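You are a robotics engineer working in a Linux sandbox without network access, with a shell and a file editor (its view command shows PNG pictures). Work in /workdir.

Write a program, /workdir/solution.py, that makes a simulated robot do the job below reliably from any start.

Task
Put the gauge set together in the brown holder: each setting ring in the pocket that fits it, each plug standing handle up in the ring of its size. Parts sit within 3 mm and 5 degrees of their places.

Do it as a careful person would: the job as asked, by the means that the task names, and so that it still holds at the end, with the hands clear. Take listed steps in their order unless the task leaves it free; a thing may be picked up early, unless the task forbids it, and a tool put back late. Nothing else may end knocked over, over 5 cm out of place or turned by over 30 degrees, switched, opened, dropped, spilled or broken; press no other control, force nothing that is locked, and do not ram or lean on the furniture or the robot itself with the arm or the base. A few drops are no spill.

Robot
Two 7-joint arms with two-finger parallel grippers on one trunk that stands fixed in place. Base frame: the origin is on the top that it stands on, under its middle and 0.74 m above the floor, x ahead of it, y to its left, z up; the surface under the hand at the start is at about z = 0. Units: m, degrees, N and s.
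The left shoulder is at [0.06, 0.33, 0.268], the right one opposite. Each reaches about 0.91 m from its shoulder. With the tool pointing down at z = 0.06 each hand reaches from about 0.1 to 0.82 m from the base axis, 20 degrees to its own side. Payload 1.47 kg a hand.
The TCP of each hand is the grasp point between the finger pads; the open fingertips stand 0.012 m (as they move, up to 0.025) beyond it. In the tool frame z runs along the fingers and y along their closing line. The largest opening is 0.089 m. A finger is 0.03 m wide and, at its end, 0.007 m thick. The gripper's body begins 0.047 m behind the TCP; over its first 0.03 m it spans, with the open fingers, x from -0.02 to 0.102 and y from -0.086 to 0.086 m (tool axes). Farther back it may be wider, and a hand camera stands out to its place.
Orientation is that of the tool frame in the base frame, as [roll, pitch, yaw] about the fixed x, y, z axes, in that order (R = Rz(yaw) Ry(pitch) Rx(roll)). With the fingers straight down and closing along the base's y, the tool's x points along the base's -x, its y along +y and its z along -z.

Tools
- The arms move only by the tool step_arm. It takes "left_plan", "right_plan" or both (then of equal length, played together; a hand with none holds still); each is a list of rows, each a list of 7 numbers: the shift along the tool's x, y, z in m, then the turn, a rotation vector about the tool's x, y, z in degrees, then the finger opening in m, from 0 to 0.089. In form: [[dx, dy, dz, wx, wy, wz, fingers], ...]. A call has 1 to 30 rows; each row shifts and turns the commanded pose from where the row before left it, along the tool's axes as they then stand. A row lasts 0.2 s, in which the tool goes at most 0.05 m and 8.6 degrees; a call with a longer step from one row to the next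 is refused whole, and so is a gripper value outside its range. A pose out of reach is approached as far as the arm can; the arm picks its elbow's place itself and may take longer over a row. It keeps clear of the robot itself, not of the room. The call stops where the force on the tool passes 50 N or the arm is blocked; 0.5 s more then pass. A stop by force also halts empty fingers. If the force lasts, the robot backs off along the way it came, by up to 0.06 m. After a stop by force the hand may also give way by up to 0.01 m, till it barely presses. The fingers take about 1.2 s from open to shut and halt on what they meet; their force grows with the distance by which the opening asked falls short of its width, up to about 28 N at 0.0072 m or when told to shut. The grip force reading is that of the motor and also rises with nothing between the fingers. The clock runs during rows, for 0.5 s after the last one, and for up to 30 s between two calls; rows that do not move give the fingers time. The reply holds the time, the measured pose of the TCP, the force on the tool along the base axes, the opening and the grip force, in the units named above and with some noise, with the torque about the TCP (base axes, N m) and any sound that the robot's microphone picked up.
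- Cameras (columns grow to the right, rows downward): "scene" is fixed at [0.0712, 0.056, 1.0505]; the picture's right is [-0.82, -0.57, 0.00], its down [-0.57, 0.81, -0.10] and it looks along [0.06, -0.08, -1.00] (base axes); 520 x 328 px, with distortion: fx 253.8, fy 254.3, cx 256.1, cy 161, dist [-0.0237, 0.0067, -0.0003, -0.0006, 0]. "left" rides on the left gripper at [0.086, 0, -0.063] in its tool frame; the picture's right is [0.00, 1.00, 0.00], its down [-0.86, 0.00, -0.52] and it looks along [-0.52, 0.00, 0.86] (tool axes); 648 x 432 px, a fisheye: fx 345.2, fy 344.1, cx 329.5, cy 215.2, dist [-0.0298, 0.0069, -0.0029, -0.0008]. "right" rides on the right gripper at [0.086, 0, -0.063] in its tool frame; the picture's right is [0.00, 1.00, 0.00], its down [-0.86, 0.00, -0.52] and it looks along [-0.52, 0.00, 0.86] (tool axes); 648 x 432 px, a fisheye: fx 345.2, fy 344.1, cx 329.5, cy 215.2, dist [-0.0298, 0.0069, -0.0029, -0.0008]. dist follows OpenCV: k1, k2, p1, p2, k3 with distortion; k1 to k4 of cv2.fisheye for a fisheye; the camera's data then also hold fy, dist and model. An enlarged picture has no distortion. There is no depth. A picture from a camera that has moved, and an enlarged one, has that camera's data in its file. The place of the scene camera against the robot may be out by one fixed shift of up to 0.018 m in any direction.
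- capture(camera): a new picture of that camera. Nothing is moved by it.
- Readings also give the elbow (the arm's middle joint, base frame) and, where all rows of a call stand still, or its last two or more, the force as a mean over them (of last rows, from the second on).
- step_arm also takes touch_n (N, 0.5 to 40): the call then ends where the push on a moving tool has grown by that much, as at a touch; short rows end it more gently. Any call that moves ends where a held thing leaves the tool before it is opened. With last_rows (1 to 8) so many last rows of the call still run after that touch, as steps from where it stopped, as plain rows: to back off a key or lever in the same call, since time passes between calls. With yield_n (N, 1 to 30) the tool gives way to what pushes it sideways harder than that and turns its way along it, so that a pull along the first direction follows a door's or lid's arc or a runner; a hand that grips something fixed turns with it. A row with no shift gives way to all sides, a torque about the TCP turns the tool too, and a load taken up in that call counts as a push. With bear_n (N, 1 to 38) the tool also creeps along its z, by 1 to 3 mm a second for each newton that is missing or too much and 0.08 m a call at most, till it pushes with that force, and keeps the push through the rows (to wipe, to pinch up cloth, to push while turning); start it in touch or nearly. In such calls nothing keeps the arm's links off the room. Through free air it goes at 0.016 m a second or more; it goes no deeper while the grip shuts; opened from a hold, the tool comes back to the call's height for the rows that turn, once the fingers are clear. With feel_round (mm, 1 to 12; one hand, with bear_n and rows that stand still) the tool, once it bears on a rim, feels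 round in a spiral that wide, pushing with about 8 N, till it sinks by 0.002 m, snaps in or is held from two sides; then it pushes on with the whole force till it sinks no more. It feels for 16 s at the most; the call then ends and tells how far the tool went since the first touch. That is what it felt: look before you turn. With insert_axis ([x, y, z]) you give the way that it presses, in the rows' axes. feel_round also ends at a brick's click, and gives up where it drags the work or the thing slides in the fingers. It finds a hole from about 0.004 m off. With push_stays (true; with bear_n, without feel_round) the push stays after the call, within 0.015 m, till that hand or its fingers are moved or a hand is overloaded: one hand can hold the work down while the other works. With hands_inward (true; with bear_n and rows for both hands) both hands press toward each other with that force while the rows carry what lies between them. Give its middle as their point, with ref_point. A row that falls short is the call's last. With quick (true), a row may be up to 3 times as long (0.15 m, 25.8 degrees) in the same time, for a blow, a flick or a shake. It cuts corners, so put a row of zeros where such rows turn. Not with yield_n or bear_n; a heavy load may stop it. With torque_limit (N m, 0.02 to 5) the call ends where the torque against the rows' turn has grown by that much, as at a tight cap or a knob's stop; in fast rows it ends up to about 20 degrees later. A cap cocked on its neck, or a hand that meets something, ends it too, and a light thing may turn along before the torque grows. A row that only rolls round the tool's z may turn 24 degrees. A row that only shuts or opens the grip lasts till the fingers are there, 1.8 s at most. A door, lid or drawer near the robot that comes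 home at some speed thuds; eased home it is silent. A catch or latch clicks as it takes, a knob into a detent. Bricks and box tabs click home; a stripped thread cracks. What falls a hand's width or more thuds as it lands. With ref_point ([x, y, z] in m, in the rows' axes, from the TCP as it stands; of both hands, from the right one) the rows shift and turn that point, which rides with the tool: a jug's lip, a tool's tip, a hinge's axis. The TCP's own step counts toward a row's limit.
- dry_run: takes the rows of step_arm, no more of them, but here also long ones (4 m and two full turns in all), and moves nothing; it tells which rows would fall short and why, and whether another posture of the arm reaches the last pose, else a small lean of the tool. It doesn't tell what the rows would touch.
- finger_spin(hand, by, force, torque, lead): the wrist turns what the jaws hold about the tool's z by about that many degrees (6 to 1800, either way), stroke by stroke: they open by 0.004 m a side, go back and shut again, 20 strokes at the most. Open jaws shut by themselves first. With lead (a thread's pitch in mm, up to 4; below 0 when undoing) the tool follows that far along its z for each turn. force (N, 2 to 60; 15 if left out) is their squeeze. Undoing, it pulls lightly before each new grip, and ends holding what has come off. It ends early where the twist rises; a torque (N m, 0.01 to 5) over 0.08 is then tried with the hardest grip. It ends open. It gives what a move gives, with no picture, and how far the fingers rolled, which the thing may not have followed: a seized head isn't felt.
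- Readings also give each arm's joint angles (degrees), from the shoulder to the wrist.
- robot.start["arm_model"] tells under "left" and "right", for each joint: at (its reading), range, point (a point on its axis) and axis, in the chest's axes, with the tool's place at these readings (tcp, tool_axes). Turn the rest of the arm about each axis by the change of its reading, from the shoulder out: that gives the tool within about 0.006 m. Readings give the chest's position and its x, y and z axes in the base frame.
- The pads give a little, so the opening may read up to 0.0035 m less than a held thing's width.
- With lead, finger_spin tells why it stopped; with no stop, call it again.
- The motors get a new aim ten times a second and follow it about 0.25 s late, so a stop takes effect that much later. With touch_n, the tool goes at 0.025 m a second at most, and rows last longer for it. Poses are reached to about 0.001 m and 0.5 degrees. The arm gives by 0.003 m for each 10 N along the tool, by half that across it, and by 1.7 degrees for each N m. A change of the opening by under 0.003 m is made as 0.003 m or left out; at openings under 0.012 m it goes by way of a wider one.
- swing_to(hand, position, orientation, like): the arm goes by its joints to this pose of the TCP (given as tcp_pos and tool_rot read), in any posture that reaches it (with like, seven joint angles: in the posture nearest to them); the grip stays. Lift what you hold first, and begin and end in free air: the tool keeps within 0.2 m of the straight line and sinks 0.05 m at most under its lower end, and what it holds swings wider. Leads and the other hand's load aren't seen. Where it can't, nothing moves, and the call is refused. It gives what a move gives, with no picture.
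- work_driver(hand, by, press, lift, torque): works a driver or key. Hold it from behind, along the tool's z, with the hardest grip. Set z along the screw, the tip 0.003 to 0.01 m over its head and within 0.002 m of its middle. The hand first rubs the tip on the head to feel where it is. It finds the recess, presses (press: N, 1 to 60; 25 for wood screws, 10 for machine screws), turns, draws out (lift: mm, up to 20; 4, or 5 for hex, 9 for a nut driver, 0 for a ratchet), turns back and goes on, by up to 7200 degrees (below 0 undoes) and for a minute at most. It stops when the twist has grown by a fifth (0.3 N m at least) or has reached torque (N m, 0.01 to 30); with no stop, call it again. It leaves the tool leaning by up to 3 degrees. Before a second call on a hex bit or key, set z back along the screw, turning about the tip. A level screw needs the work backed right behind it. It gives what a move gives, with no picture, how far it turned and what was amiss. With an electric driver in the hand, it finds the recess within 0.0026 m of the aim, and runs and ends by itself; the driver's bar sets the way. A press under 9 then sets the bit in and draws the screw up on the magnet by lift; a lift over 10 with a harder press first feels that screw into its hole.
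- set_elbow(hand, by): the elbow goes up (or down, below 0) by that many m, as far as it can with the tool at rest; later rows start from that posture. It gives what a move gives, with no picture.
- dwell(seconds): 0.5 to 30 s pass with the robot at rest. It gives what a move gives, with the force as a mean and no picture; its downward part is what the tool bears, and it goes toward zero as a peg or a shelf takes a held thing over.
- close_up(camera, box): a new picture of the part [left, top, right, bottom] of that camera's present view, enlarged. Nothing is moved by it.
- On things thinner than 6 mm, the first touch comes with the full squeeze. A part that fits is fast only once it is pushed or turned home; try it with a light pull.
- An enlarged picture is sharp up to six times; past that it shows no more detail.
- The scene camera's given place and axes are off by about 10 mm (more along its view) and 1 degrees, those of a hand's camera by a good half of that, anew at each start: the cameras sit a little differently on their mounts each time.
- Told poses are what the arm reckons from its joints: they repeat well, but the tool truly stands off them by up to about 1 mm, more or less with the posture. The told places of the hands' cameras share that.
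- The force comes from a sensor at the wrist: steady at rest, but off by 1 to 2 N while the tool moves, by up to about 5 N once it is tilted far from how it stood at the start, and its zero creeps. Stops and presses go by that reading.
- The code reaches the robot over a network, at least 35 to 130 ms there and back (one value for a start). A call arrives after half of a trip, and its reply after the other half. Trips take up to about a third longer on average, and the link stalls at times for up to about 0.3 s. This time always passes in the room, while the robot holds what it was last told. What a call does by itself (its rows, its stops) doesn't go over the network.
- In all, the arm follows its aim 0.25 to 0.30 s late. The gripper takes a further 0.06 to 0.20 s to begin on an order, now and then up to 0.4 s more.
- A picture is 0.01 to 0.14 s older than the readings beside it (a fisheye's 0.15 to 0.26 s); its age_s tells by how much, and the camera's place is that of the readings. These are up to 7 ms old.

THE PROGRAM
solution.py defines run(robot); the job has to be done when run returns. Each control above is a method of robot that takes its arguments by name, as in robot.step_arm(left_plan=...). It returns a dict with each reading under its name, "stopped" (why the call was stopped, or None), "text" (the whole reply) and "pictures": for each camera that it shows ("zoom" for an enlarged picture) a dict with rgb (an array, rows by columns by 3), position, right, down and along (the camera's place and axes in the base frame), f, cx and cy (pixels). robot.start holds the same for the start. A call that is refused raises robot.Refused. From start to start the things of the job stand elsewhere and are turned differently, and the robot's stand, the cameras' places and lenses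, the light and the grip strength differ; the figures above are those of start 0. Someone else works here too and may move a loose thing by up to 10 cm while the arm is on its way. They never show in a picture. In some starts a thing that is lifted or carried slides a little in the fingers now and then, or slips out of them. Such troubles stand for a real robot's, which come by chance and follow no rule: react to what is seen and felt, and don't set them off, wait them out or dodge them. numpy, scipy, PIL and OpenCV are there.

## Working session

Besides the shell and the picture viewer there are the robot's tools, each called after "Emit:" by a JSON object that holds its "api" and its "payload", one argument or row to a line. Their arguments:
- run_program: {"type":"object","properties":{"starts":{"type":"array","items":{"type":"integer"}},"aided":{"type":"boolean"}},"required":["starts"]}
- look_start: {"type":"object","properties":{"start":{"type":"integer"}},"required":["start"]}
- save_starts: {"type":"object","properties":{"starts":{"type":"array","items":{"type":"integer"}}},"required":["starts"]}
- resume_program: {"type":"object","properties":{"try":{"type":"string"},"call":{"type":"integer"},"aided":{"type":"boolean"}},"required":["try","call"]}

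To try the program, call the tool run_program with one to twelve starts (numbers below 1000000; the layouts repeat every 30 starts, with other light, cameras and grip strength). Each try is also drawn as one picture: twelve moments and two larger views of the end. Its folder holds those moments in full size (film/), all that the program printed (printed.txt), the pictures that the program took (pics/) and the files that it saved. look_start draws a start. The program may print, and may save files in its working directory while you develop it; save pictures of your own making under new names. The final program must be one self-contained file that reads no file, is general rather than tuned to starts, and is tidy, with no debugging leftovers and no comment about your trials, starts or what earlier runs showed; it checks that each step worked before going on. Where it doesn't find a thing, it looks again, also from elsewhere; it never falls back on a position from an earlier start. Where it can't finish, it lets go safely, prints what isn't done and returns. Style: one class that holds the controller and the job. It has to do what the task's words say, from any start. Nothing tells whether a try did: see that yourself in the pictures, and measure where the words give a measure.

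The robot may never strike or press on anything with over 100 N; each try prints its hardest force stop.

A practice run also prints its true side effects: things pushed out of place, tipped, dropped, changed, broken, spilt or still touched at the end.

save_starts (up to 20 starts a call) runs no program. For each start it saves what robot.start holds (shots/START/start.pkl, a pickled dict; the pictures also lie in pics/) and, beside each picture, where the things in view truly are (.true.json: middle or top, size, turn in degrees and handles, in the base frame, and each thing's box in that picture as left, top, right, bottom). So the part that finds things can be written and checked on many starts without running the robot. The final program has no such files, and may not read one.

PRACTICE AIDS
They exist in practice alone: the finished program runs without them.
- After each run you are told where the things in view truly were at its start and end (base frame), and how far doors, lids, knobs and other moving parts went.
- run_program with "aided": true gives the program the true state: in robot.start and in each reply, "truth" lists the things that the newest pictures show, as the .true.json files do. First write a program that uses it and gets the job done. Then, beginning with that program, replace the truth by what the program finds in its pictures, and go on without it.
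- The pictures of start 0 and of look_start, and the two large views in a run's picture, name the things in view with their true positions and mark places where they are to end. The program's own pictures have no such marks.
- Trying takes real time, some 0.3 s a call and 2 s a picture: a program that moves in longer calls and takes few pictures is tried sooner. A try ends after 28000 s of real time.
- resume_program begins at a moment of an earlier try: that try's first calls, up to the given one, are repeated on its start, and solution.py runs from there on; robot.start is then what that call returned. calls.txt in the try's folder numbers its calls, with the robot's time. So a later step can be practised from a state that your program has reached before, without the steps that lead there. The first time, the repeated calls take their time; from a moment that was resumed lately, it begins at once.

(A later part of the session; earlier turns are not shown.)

View /workdir/tmp/m0.png

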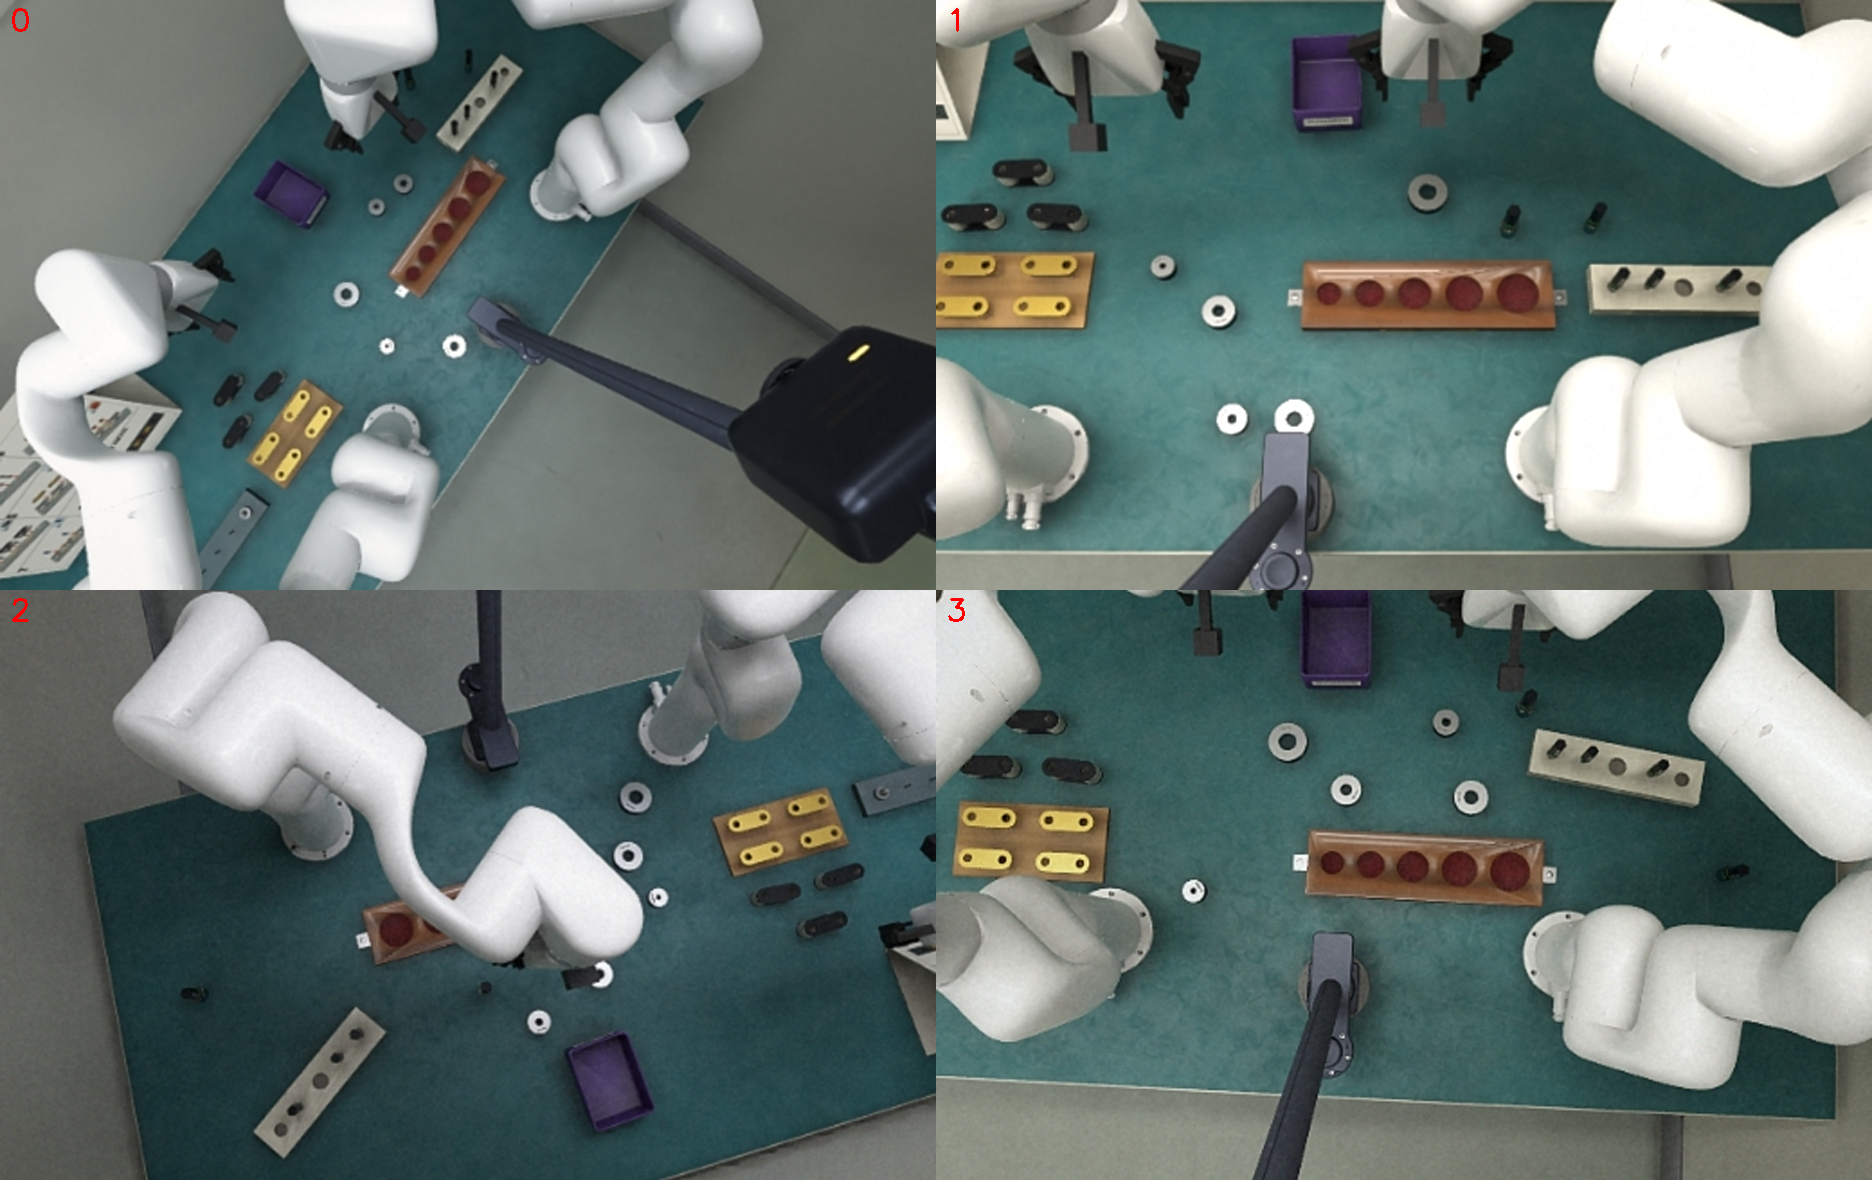

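View /workdir/tmp/m4.png

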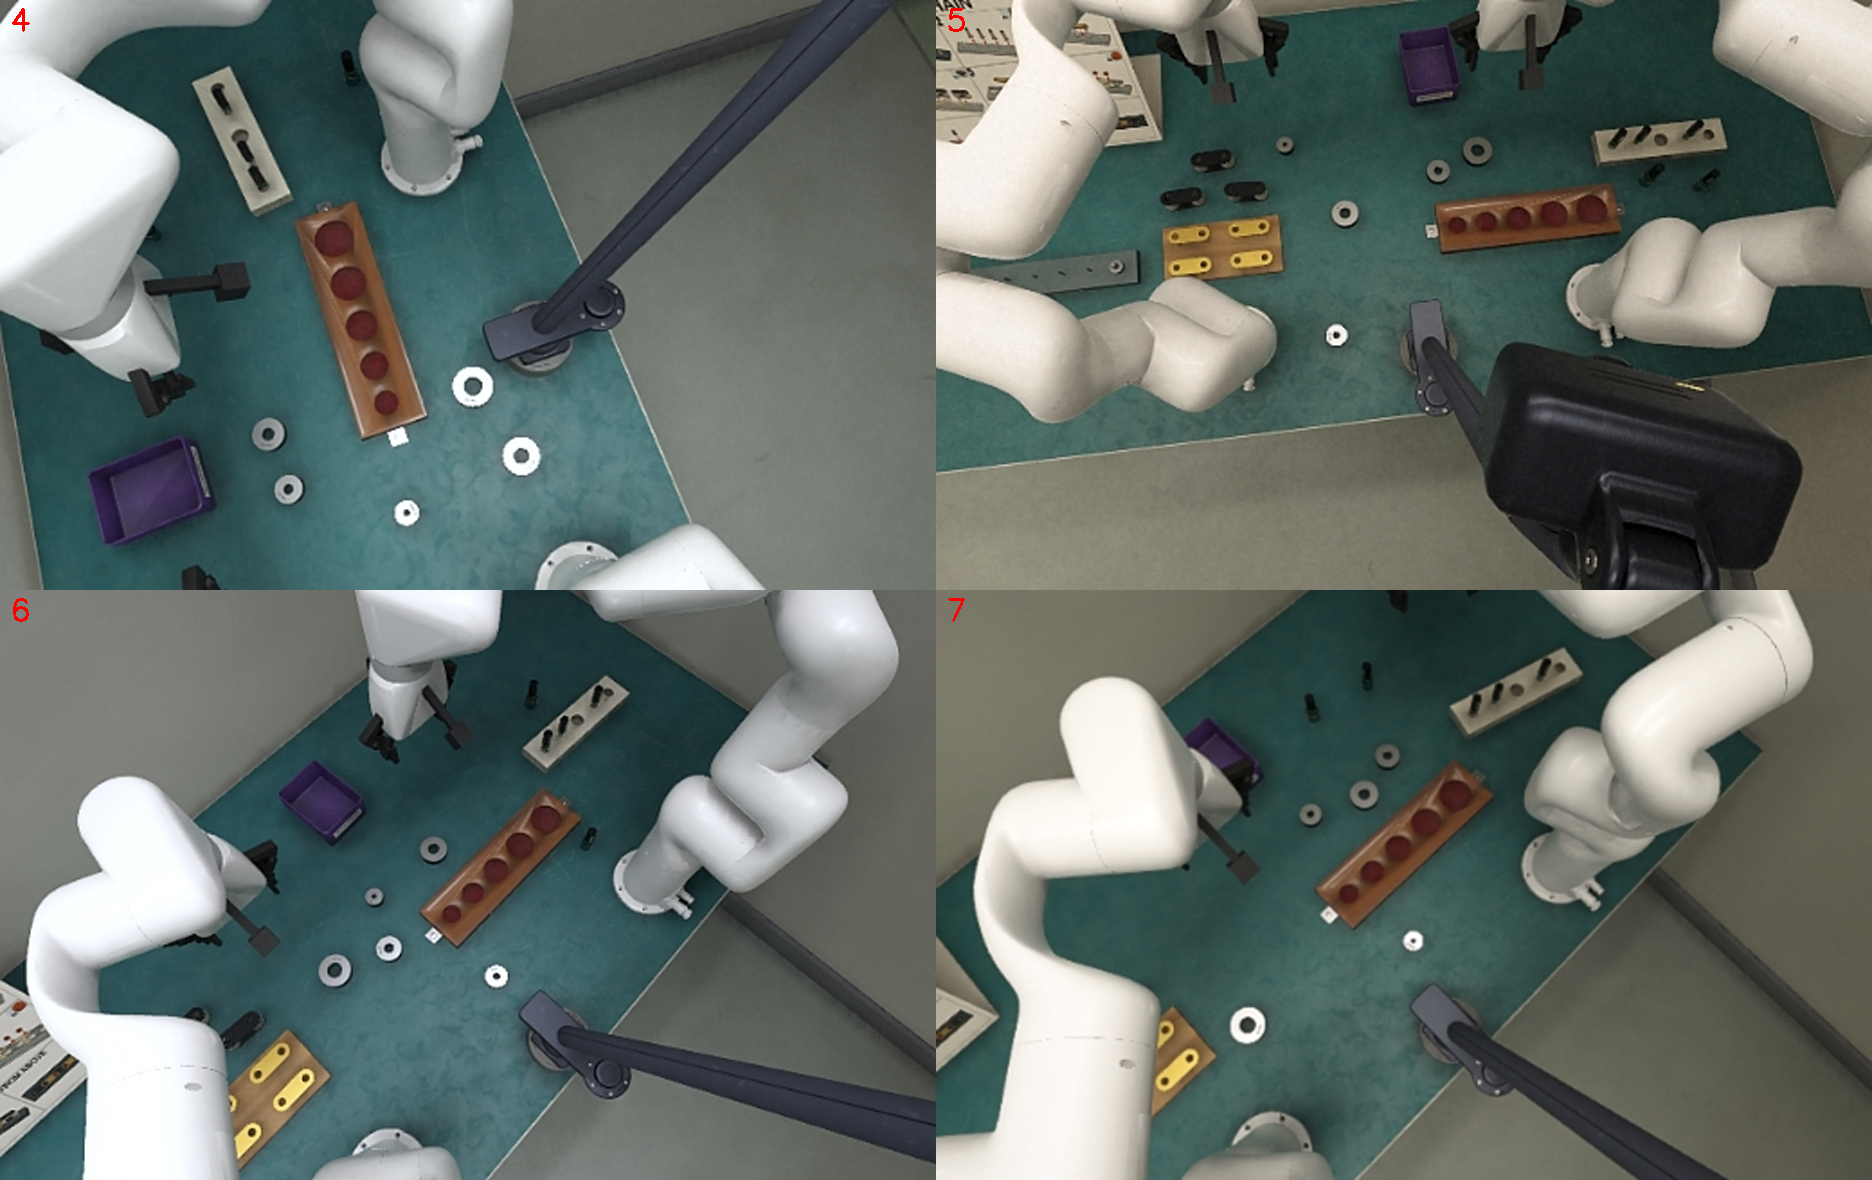

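View /workdir/tmp/m12.png

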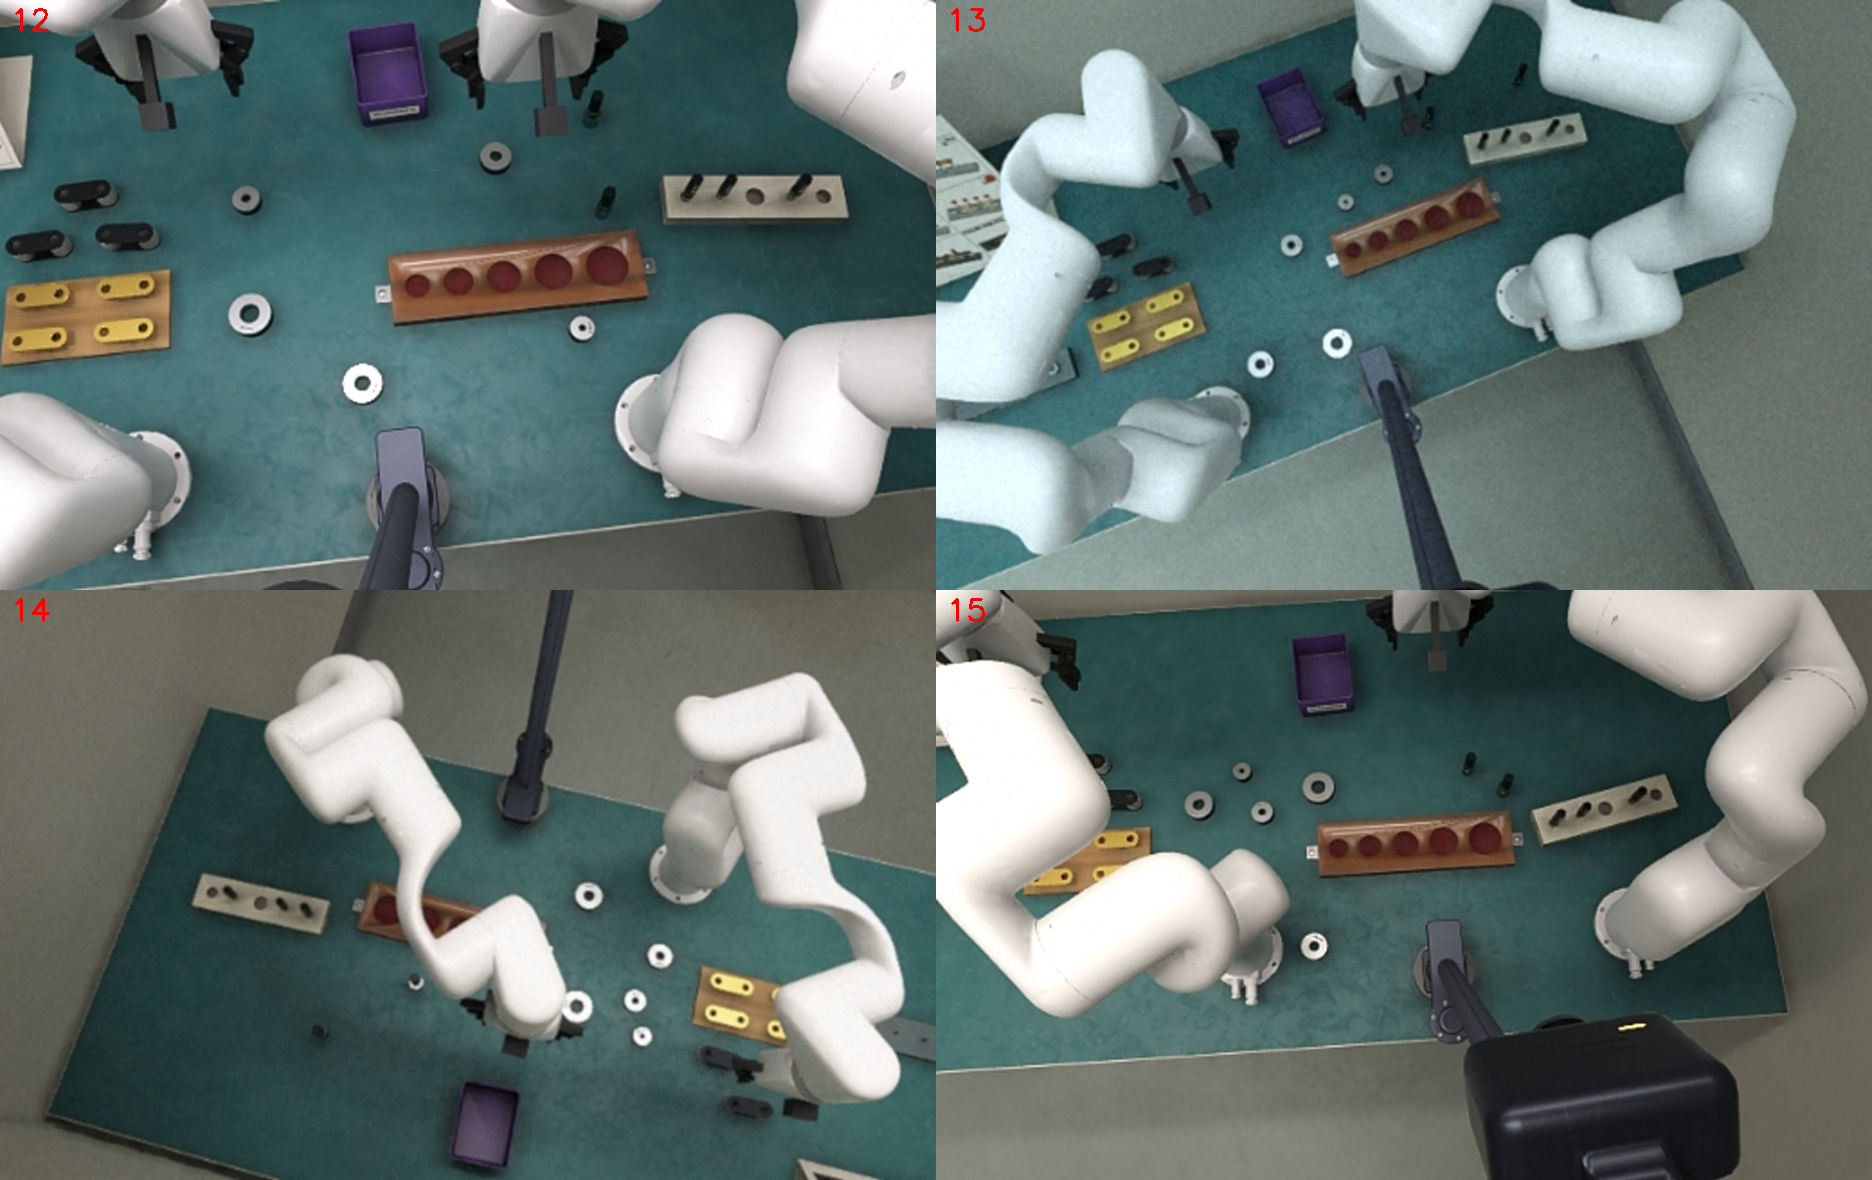

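Emit:
{"api": "save_starts", "payload": {
  "starts": [20,21,22,23,24,25,26,27,28,29]
}}

```text
shots/20: start.pkl, pics/000_scene.true.json, pics/000_right.true.json, pics/000_left.true.json
shots/21: start.pkl, pics/000_scene.true.json, pics/000_right.true.json, pics/000_left.true.json
shots/22: start.pkl, pics/000_scene.true.json, pics/000_right.true.json, pics/000_left.true.json
shots/23: start.pkl, pics/000_scene.true.json, pics/000_right.true.json, pics/000_left.true.json
shots/24: start.pkl, pics/000_scene.true.json, pics/000_right.true.json, pics/000_left.true.json
shots/25: start.pkl, pics/000_scene.true.json, pics/000_right.true.json, pics/000_left.true.json
shots/26: start.pkl, pics/000_scene.true.json, pics/000_right.true.json, pics/000_left.true.json
shots/27: start.pkl, pics/000_scene.true.json, pics/000_right.true.json, pics/000_left.true.json
shots/28: start.pkl, pics/000_scene.true.json, pics/000_right.true.json, pics/000_left.true.json
shots/29: start.pkl, pics/000_scene.true.json, pics/000_right.true.json, pics/000_left.true.json
```

```bash
cd /workdir; cat > tmp/lay.py <<'E'
import pickle,cv2,numpy as np,json,sys
import matplotlib
E
python3 -c "import matplotlib; print(matplotlib.__version__)"; cat > tmp/lay.py <<'E'
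import pickle,cv2,numpy as np,json,sys
for s in range(30):
    T={}
    for c in ['scene','left','right']:
        for t in json.load(open(f'shots/{s}/pics/000_{c}.true.json'))['things']:
            T[(t['name'],tuple(t['centre']))]=t
    r=[(t['size'][0],t['centre'][:2]) for k,t in T.items() if 'ring' in k[0]]
    p=[(t['size'][0],t['centre'][:2]) for k,t in T.items() if 'plug' in k[0]]
    print(s,'R',[c for _,c in sorted(r)],'P',[c for _,c in sorted(p)])
    if s>=20: print('   ',set(k[0] for k in T), [x for x,_ in sorted(r)], [x for x,_ in sorted(p)])
E
python3 tmp/lay.py
cat > solution.py <<'E'
import numpy as np, pickle
from scipy.spatial.transform import Rotation as Rot

def run(robot):
    print(robot.start.keys())
    print(robot.start.get('truth'))
    last=robot.start
    def pose(h):
        return np.array(last[h+'_tcp_pos']), Rot.from_euler('xyz',last[h+'_tool_rot'],degrees=True).as_matrix()
    def tool(yaw,pitch=0):
        return (Rot.from_euler('z',yaw,degrees=True)*Rot.from_euler('y',pitch,degrees=True)).as_matrix()@np.diag([-1.,1,-1])
    def go(h,p,R,w=0.089):
        nonlocal last
        p0,R0=pose(h)
        rv=Rot.from_matrix(R0.T@R).as_rotvec()
        n=int(max(np.ceil(np.linalg.norm(p-p0)/0.045),np.ceil(np.degrees(np.linalg.norm(rv))/8),1))
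        rows=[];Rc=R0
        for i in range(n):
            rows.append(list(Rc.T@(np.array(p)-p0)/n)+list(np.degrees(rv)/n)+[w])
            Rc=Rc@Rot.from_rotvec(rv/n).as_matrix()
        last=robot.step_arm(**{h+'_plan':rows})
        print(last['text'], list(last['pictures']))
    go('right',np.array([0.32,-0.14,0.12]),tool(0))
    r=robot.capture(camera='right'); print(r['text'], r.keys())
    r=robot.close_up(camera='right',box=[220,120,440,260]); print(r['text'],{k:v for k,v in r['pictures']['zoom'].items() if k!='rgb'}, r['pictures']['zoom']['rgb'].shape)
    go('right',np.array([0.25,-0.14,0.12]),tool(0))
    r=robot.capture(camera='right')
    r=robot.close_up(camera='right',box=[220,120,440,260])
    go('right',np.array([0.30,-0.38,0.14]),tool(0))
    r=robot.capture(camera='right')
    r=robot.close_up(camera='right',box=[220,120,440,260])
    go('right',np.array([0.40,-0.40,0.14]),tool(0))
    r=robot.capture(camera='right')
    go('right',np.array([0.45,-0.36,0.10]),tool(0,-25))
    r=robot.capture(camera='right')
    r=robot.close_up(camera='right',box=[220,120,440,300])
    r=robot.close_up(camera='scene',box=[200,80,300,170]);print(r['text'],{k:v for k,v in r['pictures']['zoom'].items() if k!='rgb'}, r['pictures']['zoom']['rgb'].shape)
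    print(r.get('truth'))
    r=robot.dry_run(left_plan=[[0.35,-0.16,0.26,0,0,0,0.08]]); print(r)
E
```

```text
0 R [[0.178, 0.18], [0.383, -0.063], [0.364, -0.143], [0.055, 0.094], [0.321, 0.138]] P [[0.332, -0.352], [0.327, -0.452], [0.334, -0.306], [0.405, -0.465], [0.494, -0.351]]
1 R [[0.315, 0.194], [0.105, 0.084], [0.25, 0.112], [0.105, 0.004], [0.429, -0.172]] P [[0.282, -0.467], [0.281, -0.567], [0.283, -0.421], [0.379, -0.402], [0.375, -0.285]]
2 R [[0.34, 0.203], [0.484, -0.054], [0.437, 0.066], [0.257, 0.176], [0.16, 0.222]] P [[0.45, -0.38], [0.423, -0.342], [0.509, -0.461], [0.408, -0.124], [0.291, -0.584]]
3 R [[0.124, 0.21], [0.39, -0.14], [0.282, 0.0], [0.281, -0.181], [0.349, 0.089]] P [[0.342, -0.342], [0.328, -0.441], [0.349, -0.297], [0.188, -0.558], [0.42, -0.255]]
4 R [[0.243, 0.161], [0.383, 0.08], [0.39, 0.001], [0.076, 0.142], [0.105, 0.032]] P [[0.308, -0.402], [0.301, -0.356], [0.321, -0.501], [0.48, -0.344], [0.12, -0.503]]
5 R [[0.427, 0.221], [0.047, 0.158], [0.338, -0.065], [0.274, 0.119], [0.37, -0.147]] P [[0.348, -0.451], [0.347, -0.551], [0.348, -0.405], [0.251, -0.562], [0.275, -0.463]]
6 R [[0.4, 0.036], [0.143, -0.009], [0.312, 0.083], [0.387, -0.104], [0.352, 0.174]] P [[0.373, -0.451], [0.369, -0.551], [0.375, -0.405], [0.188, -0.307], [0.473, -0.478]]
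7 R [[0.143, -0.059], [0.425, -0.085], [0.412, -0.258], [0.387, -0.178], [0.231, 0.227]] P [[0.351, -0.471], [0.327, -0.568], [0.362, -0.426], [0.543, -0.334], [0.566, -0.219]]
8 R [[0.493, 0.026], [0.457, -0.194], [0.102, 0.042], [0.361, 0.175], [0.261, 0.073]] P [[0.263, -0.451], [0.238, -0.412], [0.318, -0.534], [0.555, -0.215], [0.338, -0.287]]
9 R [[0.21, 0.162], [0.37, -0.083], [0.454, -0.229], [0.337, 0.092], [0.409, 0.216]] P [[0.323, -0.316], [0.322, -0.415], [0.323, -0.269], [0.451, -0.319], [0.23, -0.441]]
10 R [[0.321, 0.022], [0.237, 0.134], [0.329, -0.179], [0.252, 0.209], [0.313, -0.086]] P [[0.177, -0.434], [0.175, -0.388], [0.179, -0.534], [0.26, -0.226], [0.426, -0.447]]
11 R [[0.332, 0.253], [0.475, -0.219], [0.152, 0.048], [0.409, -0.061], [0.376, 0.084]] P [[0.242, -0.473], [0.219, -0.571], [0.252, -0.429], [0.312, -0.333], [0.382, -0.534]]
12 R [[0.193, -0.245], [0.43, 0.188], [0.457, -0.164], [0.152, 0.046], [0.261, 0.187]] P [[0.357, -0.464], [0.346, -0.563], [0.362, -0.418], [0.359, -0.302], [0.508, -0.311]]
13 R [[0.375, -0.058], [0.403, -0.152], [0.331, 0.077], [0.129, 0.215], [0.112, 0.06]] P [[0.373, -0.406], [0.356, -0.505], [0.381, -0.361], [0.493, -0.497], [0.475, -0.281]]
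14 R [[0.385, 0.31], [0.326, 0.286], [0.234, 0.315], [0.154, 0.165], [0.362, 0.186]] P [[0.321, -0.377], [0.32, -0.331], [0.324, -0.477], [0.522, -0.244], [0.394, -0.105]]
15 R [[0.38, 0.33], [0.3, 0.295], [0.058, 0.213], [0.322, 0.407], [0.34, 0.194]] P [[0.254, -0.259], [0.244, -0.214], [0.275, -0.357], [0.358, -0.075], [0.315, -0.135]]
16 R [[0.148, 0.177], [0.189, 0.242], [0.413, -0.23], [0.138, 0.006], [0.308, 0.141]] P [[0.287, -0.442], [0.284, -0.542], [0.288, -0.396], [0.487, -0.55], [0.352, -0.43]]
17 R [[0.179, -0.128], [0.419, -0.114], [0.387, 0.111], [0.407, -0.015], [0.337, 0.18]] P [[0.51, -0.289], [0.499, -0.389], [0.516, -0.244], [0.287, -0.52], [0.196, -0.487]]
18 R [[0.36, 0.082], [0.393, -0.169], [0.117, -0.046], [0.481, 0.055], [0.456, -0.08]] P [[0.302, -0.453], [0.292, -0.408], [0.323, -0.551], [0.55, -0.387], [0.436, -0.292]]
19 R [[0.312, 0.312], [0.131, 0.143], [0.434, -0.032], [0.485, 0.129], [0.376, 0.237]] P [[0.283, -0.363], [0.274, -0.462], [0.288, -0.317], [0.435, -0.29], [0.375, -0.163]]
20 R [[0.381, -0.059], [0.33, -0.129], [0.442, -0.129], [0.018, 0.103], [0.336, 0.148]] P [[0.436, -0.304], [0.436, -0.258], [0.437, -0.404], [0.37, -0.337], [0.357, -0.43]]
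    {'inner link', 'stock tub', 'setting plug', 'outer plate', 'gauge stand', 'setting ring'} [0.032, 0.038, 0.044, 0.05, 0.056] [0.016, 0.017, 0.017, 0.02, 0.025]
21 R [[0.066, -0.064], [0.164, 0.109], [0.491, 0.013], [0.19, -0.165], [0.324, -0.021]] P [[0.372, -0.522], [0.361, -0.622], [0.377, -0.477], [0.357, -0.24], [0.474, -0.437]]
    {'inner link', 'stock tub', 'setting plug', 'outer plate', 'gauge stand', 'setting ring'} [0.032, 0.038, 0.044, 0.05, 0.056] [0.016, 0.017, 0.017, 0.02, 0.025]
22 R [[0.047, -0.093], [0.091, 0.093], [0.416, -0.269], [0.454, -0.112], [0.348, 0.116]] P [[0.44, -0.521], [0.413, -0.617], [0.453, -0.476], [0.274, -0.454], [0.188, -0.482]]
    {'inner link', 'stock tub', 'setting plug', 'outer plate', 'gauge stand', 'setting ring'} [0.032, 0.038, 0.044, 0.05, 0.056] [0.016, 0.017, 0.017, 0.02, 0.025]
23 R [[0.393, 0.267], [0.447, 0.107], [0.069, 0.088], [0.4, -0.149], [0.248, 0.18]] P [[0.365, -0.393], [0.362, -0.347], [0.373, -0.493], [0.187, -0.298], [0.501, -0.357]]
    {'inner link', 'stock tub', 'setting plug', 'outer plate', 'plate rest', 'setting ring'} [0.032, 0.038, 0.044, 0.05, 0.056] [0.016, 0.017, 0.017, 0.02, 0.025]
24 R [[0.088, -0.15], [0.491, -0.121], [0.365, 0.194], [0.134, -0.024], [0.391, -0.109]] P [[0.436, -0.323], [0.414, -0.283], [0.485, -0.41], [0.443, -0.557], [0.2, -0.544]]
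    {'inner link', 'stock tub', 'setting plug', 'outer plate', 'gauge stand', 'setting ring'} [0.032, 0.038, 0.044, 0.05, 0.056] [0.016, 0.017, 0.017, 0.02, 0.025]
25 R [[0.273, 0.289], [0.362, 0.008], [0.385, -0.169], [0.443, 0.078], [0.067, 0.139]] P [[0.26, -0.348], [0.259, -0.302], [0.263, -0.448], [0.355, -0.331], [0.572, -0.233]]
    {'inner link', 'setting plug', 'outer plate', 'gauge stand', 'plate rest', 'setting ring'} [0.032, 0.038, 0.044, 0.05, 0.056] [0.016, 0.017, 0.017, 0.02, 0.025]
26 R [[0.313, 0.129], [0.379, 0.222], [0.355, -0.039], [0.079, 0.166], [0.196, 0.292]] P [[0.306, -0.253], [0.282, -0.35], [0.317, -0.208], [0.466, -0.217], [0.141, -0.451]]
    {'inner link', 'stock tub', 'setting plug', 'outer plate', 'setting ring'} [0.032, 0.038, 0.044, 0.05, 0.056] [0.016, 0.017, 0.017, 0.02, 0.025]
27 R [[0.331, 0.099], [0.138, -0.015], [0.401, -0.185], [0.323, 0.168], [0.365, -0.023]] P [[0.33, -0.371], [0.327, -0.471], [0.332, -0.325], [0.508, -0.275], [0.152, -0.375]]
    {'inner link', 'stock tub', 'setting plug', 'outer plate', 'gauge stand', 'setting ring'} [0.032, 0.038, 0.044, 0.05, 0.056] [0.016, 0.017, 0.017, 0.02, 0.025]
28 R [[0.275, 0.221], [0.457, -0.015], [0.417, -0.211], [0.545, 0.144], [0.22, 0.143]] P [[0.504, -0.366], [0.501, -0.32], [0.51, -0.466], [0.324, -0.434], [0.38, -0.553]]
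    {'inner link', 'stock tub', 'setting plug', 'outer plate', 'plate rest', 'setting ring'} [0.032, 0.038, 0.044, 0.05, 0.056] [0.016, 0.017, 0.017, 0.02, 0.025]
29 R [[0.19, 0.076], [0.393, -0.261], [0.483, -0.206], [0.125, 0.166], [0.373, 0.079]] P [[0.508, -0.504], [0.489, -0.602], [0.517, -0.459], [0.3, -0.586], [0.406, -0.394]]
    {'inner link', 'stock tub', 'setting plug', 'outer plate', 'plate rest', 'setting ring'} [0.032, 0.038, 0.044, 0.05, 0.056] [0.016, 0.017, 0.017, 0.02, 0.025]Traceback (most recent call last):
  File "<string>", line 1, in <module>
    import matplotlib; print(matplotlib.__version__)
    ^^^^^^^^^^^^^^^^^
ModuleNotFoundError: No module named 'matplotlib'
```

Emit:
{"api": "run_program", "payload": {
  "starts": [0],
  "aided": true
}}

```text
start 0: the program ran to its end; ended at 10 s after 16 calls; force stops 0; side effects: none; picture: runs/004_start0/film.png
truly, at the start (base frame, m): setting ring middle [0.178, 0.18, 0.009], turned -34.0 degrees; setting plug middle [0.332, -0.352, 0.043], turned -93.0 degrees; setting ring middle [0.383, -0.063, 0.009], turned 128.0 degrees; setting plug middle [0.327, -0.452, 0.043], turned -93.0 degrees; setting ring middle [0.364, -0.143, 0.009], turned -72.0 degrees; setting plug middle [0.334, -0.306, 0.043], turned -93.0 degrees; setting ring middle [0.055, 0.094, 0.009], turned 157.0 degrees; setting plug middle [0.405, -0.465, 0.035], turned 140.0 degrees; setting ring middle [0.321, 0.138, 0.009], turned -155.0 degrees; setting plug middle [0.494, -0.351, 0.035], turned -18.0 degrees; inner link middle [0.34, 0.4, 0.015], turned -94.0 degrees; inner link middle [0.41, 0.46, 0.015], turned -88.0 degrees; outer plate middle [0.265, 0.399, 0.022], turned -90.0 degrees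; stock tub middle [0.55, 0.025, 0.03], turned -87.0 degrees; outer plate middle [0.205, 0.399, 0.022], turned -90.0 degrees; inner link middle [0.34, 0.52, 0.015], turned -87.0 degrees
truly, at the end (base frame, m): setting ring middle [0.178, 0.18, 0.009], turned -34.0 degrees; setting plug middle [0.332, -0.352, 0.043], turned -93.0 degrees; setting ring middle [0.383, -0.063, 0.009], turned 128.0 degrees; setting plug middle [0.327, -0.452, 0.043], turned -93.0 degrees; setting ring middle [0.364, -0.143, 0.009], turned -72.0 degrees; setting plug middle [0.334, -0.306, 0.043], turned -93.0 degrees; setting ring middle [0.055, 0.094, 0.009], turned 157.0 degrees; setting plug middle [0.405, -0.465, 0.035], turned 140.0 degrees; setting ring middle [0.321, 0.138, 0.009], turned -155.0 degrees; setting plug middle [0.494, -0.351, 0.035], turned -18.0 degrees; gauge stand middle [0.329, -0.402, 0.012], turned -93.0 degrees; inner link middle [0.34, 0.4, 0.015], turned -94.0 degrees; inner link middle [0.41, 0.46, 0.015], turned -88.0 degrees; outer plate middle [0.265, 0.399, 0.022], turned -90.0 degrees; stock tub middle [0.55, 0.025, 0.03], turned -87.0 degrees; outer plate middle [0.205, 0.399, 0.022], turned -90.0 degrees
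e', 'centre': [0.205, 0.399, 0.022], 'size': [0.078, 0.028, 0.004], 'yaw': -90.0, 'tilt': 0, 'foot_top_z': [0.02, 0.024]}]
{'stopped': None, 'text': 'every row is in reach', 'every row is in reach': '', 'truth': [{'name': 'setting ring', 'centre': [0.178, 0.18, 0.009], 'size': [0.032, 0.032, 0.018], 'yaw': -34.0, 'tilt': 0, 'foot_top_z': [0.0, 0.018]}, {'name': 'setting plug', 'centre': [0.332, -0.352, 0.043], 'size': [0.016, 0.014, 0.07], 'yaw': -93.0, 'tilt': 0, 'foot_top_z': [0.008, 0.078]}, {'name': 'setting ring', 'centre': [0.383, -0.063, 0.009], 'size': [0.038, 0.038, 0.018], 'yaw': 128.0, 'tilt': 0, 'foot_top_z': [0.0, 0.018]}, {'name': 'setting plug', 'centre': [0.327, -0.452, 0.043], 'size': [0.017, 0.014, 0.07], 'yaw': -93.0, 'tilt': 0, 'foot_top_z': [0.008, 0.078]}, {'name': 'setting ring', 'centre': [0.364, -0.143, 0.009], 'size': [0.044, 0.044, 0.018], 'yaw': -72.0, 'tilt': 0, 'foot_top_z': [0.0, 0.018]}, {'name': 'setting plug', 'centre': [0.334, -0.306, 0.043], 'size': [0.017, 0.016, 0.07], 'yaw': -93.0, 'tilt': 0, 'foot_top_z': [0.008, 0.078]}, {'name': 'setting ring', 'centre': [0.055, 0.094, 0.009], 'size': [0.05, 0.05, 0.018], 'yaw': 157.0, 'tilt': 0, 'foot_top_z': [0.0, 0.018]}, {'name': 'setting plug', 'centre': [0.405, -0.465, 0.035], 'size': [0.02, 0.02, 0.07], 'yaw': 140.0, 'tilt': 0, 'foot_top_z': [0.0, 0.07]}, {'name': 'setting ring', 'centre': [0.321, 0.138, 0.009], 'size': [0.056, 0.056, 0.018], 'yaw': -155.0, 'tilt': 0, 'foot_top_z': [0.0, 0.018]}, {'name': 'setting plug', 'centre': [0.494, -0.351, 0.035], 'size': [0.025, 0.025, 0.07], 'yaw': -18.0, 'tilt': 0, 'foot_top_z': [0.0, 0.07]}, {'name': 'gauge stand', 'centre': [0.329, -0.402, 0.012], 'size': [0.25, 0.064, 0.024], 'yaw': -93.0, 'tilt': 0, 'foot_top_z': [0.0, 0.024]}, {'name': 'inner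 link', 'centre': [0.34, 0.4, 0.015], 'size': [0.078, 0.028, 0.031], 'yaw': -94.0, 'tilt': 0, 'foot_top_z': [0.0, 0.031]}, {'name': 'inner link', 'centre': [0.41, 0.46, 0.015], 'size': [0.078, 0.028, 0.031], 'yaw': -88.0, 'tilt': 0, 'foot_top_z': [0.0, 0.031]}, {'name': 'outer plate', 'centre': [0.265, 0.399, 0.022], 'size': [0.078, 0.028, 0.004], 'yaw': -90.0, 'tilt': 0, 'foot_top_z': [0.02, 0.024]}, {'name': 'stock tub', 'centre': [0.55, 0.025, 0.03], 'size': [0.1, 0.13, 0.06], 'yaw': -87.0, 'tilt': 0, 'foot_top_z': [0.0, 0.06]}, {'name': 'outer plate', 'centre': [0.205, 0.399, 0.022], 'size': [0.078, 0.028, 0.004], 'yaw': -90.0, 'tilt': 0, 'foot_top_z': [0.02, 0.024]}], 'pictures': {}}
```

```bash
cd /workdir/runs/004_start0; ls . pics film; cat calls.txt; cut -c1-600 printed.txt | grep -v "^\[{" | head -120
```

```text
.:
calls.txt
film
film.png
pics
printed.txt
solution.py

film:
00_0s.png
01_0s.png
02_0s.png
03_6s.png
04_6s.png
05_6s.png
06_6s.png
07_6s.png
08_6s.png
09_10s.png
10_10s.png
11_10s.png

pics:
000_left.json
000_left.png
000_right.json
000_right.png
000_scene.json
000_scene.png
002_right.json
002_right.png
003_zoom.json
003_zoom.png
005_right.json
005_right.png
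006_zoom.json
006_zoom.png
009_right.json
009_right.png
010_zoom.json
010_zoom.png
012_right.json
012_right.png
014_right.json
014_right.png
015_zoom.json
015_zoom.png
016_zoom.json
016_zoom.png
1 2.0 s step_arm
2 2.1 s capture
3 2.3 s close_up
4 3.4 s step_arm
5 3.6 s capture
6 3.7 s close_up
7 5.7 s step_arm
8 5.8 s capture
9 6.0 s close_up
10 7.4 s step_arm
11 7.6 s capture
12 9.1 s step_arm
13 9.2 s capture
14 9.4 s close_up
15 9.6 s close_up
16 9.7 s dry_run
dict_keys(['stopped', 'text', 'time', 'left_tcp_pos', 'left_tool_rot', 'left_contact_force', 'left_ft_torque', 'left_width', 'left_grip_force', 'left_joint angles', 'left_elbow', 'right_tcp_pos', 'right_tool_rot', 'right_contact_force', 'right_ft_torque', 'right_width', 'right_grip_force', 'right_joint angles', 'right_elbow', 'chest position', 'chest axes', 'truth', 'pictures', 'arm_model'])
time: 2.0
left_tcp_pos: [0.4413, 0.2584, 0.2845]
left_tool_rot: [179.8, 0.2, -179.8]
left_contact_force: [0.1, 0.0, 0.1]
left_ft_torque: [-0.01, 0.01, 0.0]
left_width: 0.0888
left_grip_force: 0.1
left_joint angles: [73.2, -30.8, -50.8, 124.4, -24.3, 77.4, -147.5]
left_elbow: [0.0641, 0.458, 0.537]
right_tcp_pos: [0.32, -0.1404, 0.1198]
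right_tool_rot: [-180.0, -0.1, 180.0]
right_contact_force: [0.0, 0.2, -0.3]
right_ft_torque: [-0.03, -0.02, -0.01]
right_width: 0.0888
right_grip_force: 0.0
right_joint angles: [58.2, -20.5, -22.9, 155.3, -11.1, 44.3, -135.4]
right_elbow: [0.047, -0.3889, 0.5591]
right joints allow a turn about the tool's z of: [360.0, -80.0]
chest position: [0.0001, 0.0001, 0.268]
chest axes: [[1.0, 0.0, 0.0], [0.0, 1.0, 0.0], [0.0, 0.0, 1.0]] []
taken dict_keys(['stopped', 'text', 'taken', 'truth', 'pictures'])
2.75 times; it has an f, cx and cy of its own {'position': array([ 0.235 , -0.1407,  0.1832]), 'right': array([ 1.e-03,  1.e+00, -5.e-04]), 'down': array([ 8.564e-01, -6.000e-04,  5.164e-01]), 'along': array([ 0.5164, -0.0009, -0.8564]), 'f': 950.5, 'cx': 322.2, 'cy': 399.8, 'age_s': 0.201} (648, 648, 3)
time: 3.4
left_tcp_pos: [0.4413, 0.2584, 0.2845]
left_tool_rot: [179.8, 0.1, -179.9]
left_contact_force: [0.1, 0.1, -0.2]
left_ft_torque: [-0.01, 0.01, 0.0]
left_width: 0.0888
left_grip_force: 0.1
left_joint angles: [73.2, -30.8, -50.8, 124.4, -24.3, 77.4, -147.5]
left_elbow: [0.0641, 0.458, 0.537]
right_tcp_pos: [0.2499, -0.14, 0.12]
right_tool_rot: [179.9, 0.3, -180.0]
right_contact_force: [0.4, 0.1, 0.1]
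right_ft_torque: [-0.02, 0.06, -0.01]
right_width: 0.0888
right_grip_force: 0.0
right_joint angles: [59.0, -33.0, -15.4, 165.0, -11.5, 47.3, -126.1]
right_elbow: [0.0121, -0.4368, 0.5411]
right joints allow a turn about the tool's z of: [360.0, -90.0]
chest position: [0.0001, 0.0001, 0.268]
chest axes: [[1.0, -0.0001, 0.0], [0.0001, 1.0, 0.0], [0.0, 0.0, 1.0]] []
time: 5.7
left_tcp_pos: [0.4413, 0.2583, 0.2845]
left_tool_rot: [179.8, 0.2, -179.9]
left_contact_force: [-0.1, -0.1, 0.2]
left_ft_torque: [0.01, -0.01, 0.0]
left_width: 0.0888
left_grip_force: 0.1
left_joint angles: [73.2, -30.8, -50.8, 124.4, -24.3, 77.4, -147.5]
left_elbow: [0.0641, 0.458, 0.537]
right_tcp_pos: [0.2998, -0.3797, 0.1407]
right_tool_rot: [179.8, -0.1, 179.9]
right_contact_force: [0.0, 0.1, 0.0]
right_ft_torque: [-0.02, 0.01, 0.0]
right_width: 0.0888
right_grip_force: 0.1
right_joint angles: [29.0, -52.9, -41.9, 164.6, -35.8, 65.0, -162.3]
right_elbow: [-0.107, -0.4631, 0.4761]
right joints allow a turn about the tool's z of: [360.0, -40.0]
chest position: [0.0001, 0.0001, 0.268]
chest axes: [[1.0, -0.0001, 0.0], [0.0001, 1.0, 0.0], [0.0, 0.0, 1.0]] []
time: 7.4
left_tcp_pos: [0.4414, 0.2585, 0.2845]
left_tool_rot: [179.8, 0.2, -179.8]
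left_contact_force: [-0.1, -0.1, 0.0]
left_ft_torque: [0.01, -0.01, 0.0]
left_width: 0.0888
left_grip_force: 0.1
left_joint angles: [73.2, -30.8, -50.8, 124.4, -24.3, 77.4, -147.5]
left_elbow: [0.0641, 0.458, 0.537]
right_tcp_pos: [0.4006, -0.3997, 0.1401]
right_tool_rot: [-179.5, -0.2, 179.8]
right_contact_force: [0.0, -0.3, -0.1]
right_ft_torque: [0.04, 0.0, 0.0]
right_width: 0.0888
right_grip_force: 0.1
right_joint angles: [45.5, -28.2, -55.9, 147.7, -30.0, 53.2, -167.7]
right_elbow: [0.0119, -0.441, 0.5401]
right joints allow a turn about the tool's z of: [360.0, -30.0]
chest position: [0.0001, 0.0001, 0.268]
chest axes: [[1.0, 0.0001, 0.0], [-0.0001, 1.0, 0.0], [0.0, 0.0, 1.0]] []
time: 9.1
left_tcp_pos: [0.4413, 0.2583, 0.2845]
left_tool_rot: [179.8, 0.2, -179.8]
left_contact_force: [0.0, -0.3, 0.1]
left_ft_torque: [0.05, 0.01, 0.0]
left_width: 0.0888
left_grip_force: 0.1
left_joint angles: [73.2, -30.8, -50.8, 124.4, -24.3, 77.4, -147.5]
left_elbow: [0.0641, 0.458, 0.537]
right_tcp_pos: [0.4501, -0.3594, 0.0999]
right_tool_rot: [180.0, 25.0, -179.6]
right_contact_force: [0.2, 0.2, -0.4]
right_ft_torque: [-0.03, 0.0, -0.02]
right_width: 0.0888
right_grip_force: 0.0
right_joint angles: [38.7, -13.8, -55.0, 160.8, -49.1, 4.9, -150.1]
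right_elbow: [0.0549, -0.3888, 0.5599]
right joints allow a turn about the tool's z of: [360.0, -40.0]
chest position: [0.0001, 0.0001, 0.268]
chest axes: [[1.0, 0.0, 0.0], [0.0, 1.0, 0.0], [0.0, 0.0, 1.0]] []
3.64 times; it has an f, cx and cy of its own {'position': array([0.0712, 0.056 , 1.0505]), 'right': array([-0.8187, -0.5742,  0.    ]), 'down': array([-0.5714,  0.8148, -0.0977]), 'along': array([ 0.0561, -0.08  , -0.9952]), 'f': 922.9, 'cx': 282.0, 'cy': 294.7, 'age_s': 0.053} (327, 520, 3)
{'stopped': None, 'text': 'every row is in reach', 'every row is in reach': '', 'truth': [{'name': 'setting ring', 'centre': [0.178, 0.18, 0.009], 'size': [0.032, 0.032, 0.018], 'yaw': -34.0, 'tilt': 0, 'foot_top_z': [0.0, 0.018]}, {'name': 'setting plug', 'centre': [0.332, -0.352, 0.043], 'size': [0.016, 0.014, 0.07], 'yaw': -93.0, 'tilt': 0, 'foot_top_z': [0.008, 0.078]}, {'name': 'setting ring', 'centre': [0.383, -0.063, 0.009], 'size': [0.038, 0.038, 0.018], 'yaw': 128.0, 'tilt': 0, 'foot_top_z': [0.0, 0.018]}, {'name': 'setting plug', 'centre': [0.327, -0.452, 0.043], 'size': [0.017, 0.01
```

View /workdir/runs/004_start0/film.png

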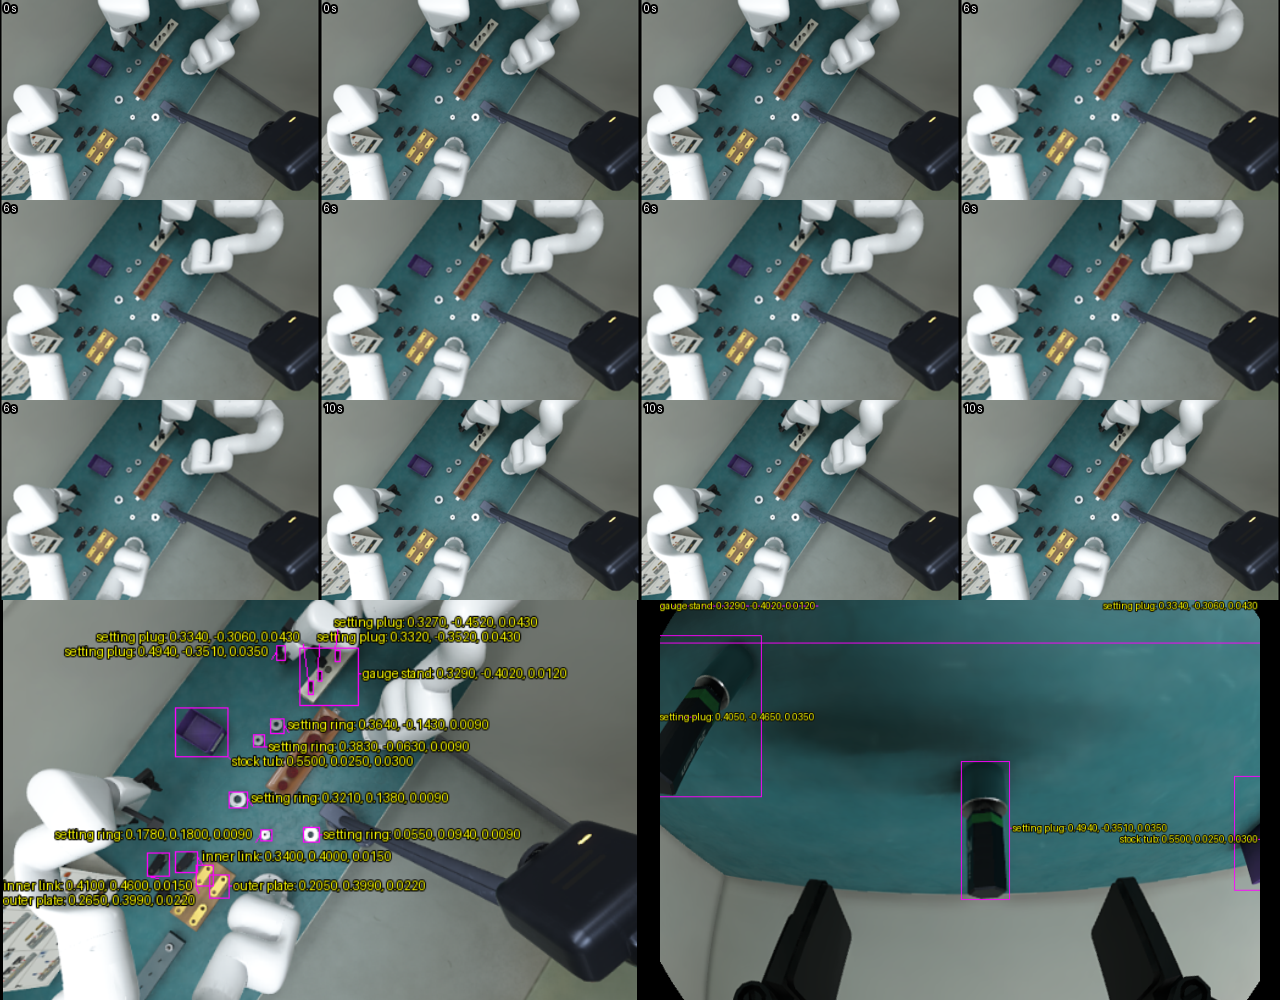

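```bash
cd /workdir; cat > tmp/cat.py <<'E'
import sys,cv2,numpy as np
out=sys.argv[1]; cols=int(sys.argv[2]); fs=sys.argv[3:]
ims=[cv2.imread(f) for f in fs]
H=max(i.shape[0] for i in ims);W=max(i.shape[1] for i in ims)
ims=[cv2.putText(cv2.copyMakeBorder(i,0,H-i.shape[0],0,W-i.shape[1],0),f.split('/')[-1],(5,15),0,0.5,(0,255,255),1) for i,f in zip(ims,fs)]
while len(ims)%cols: ims.append(np.zeros_like(ims[0]))
cv2.imwrite(out,np.vstack([np.hstack(ims[i:i+cols]) for i in range(0,len(ims),cols)]))
E
P=runs/004_start0/pics; python3 tmp/cat.py tmp/a.png 2 $P/002_right.png $P/005_right.png $P/009_right.png $P/012_right.png; python3 tmp/cat.py tmp/b.png 2 $P/003_zoom.png $P/006_zoom.png $P/010_zoom.png $P/015_zoom.png
```

```text
(no output)
```

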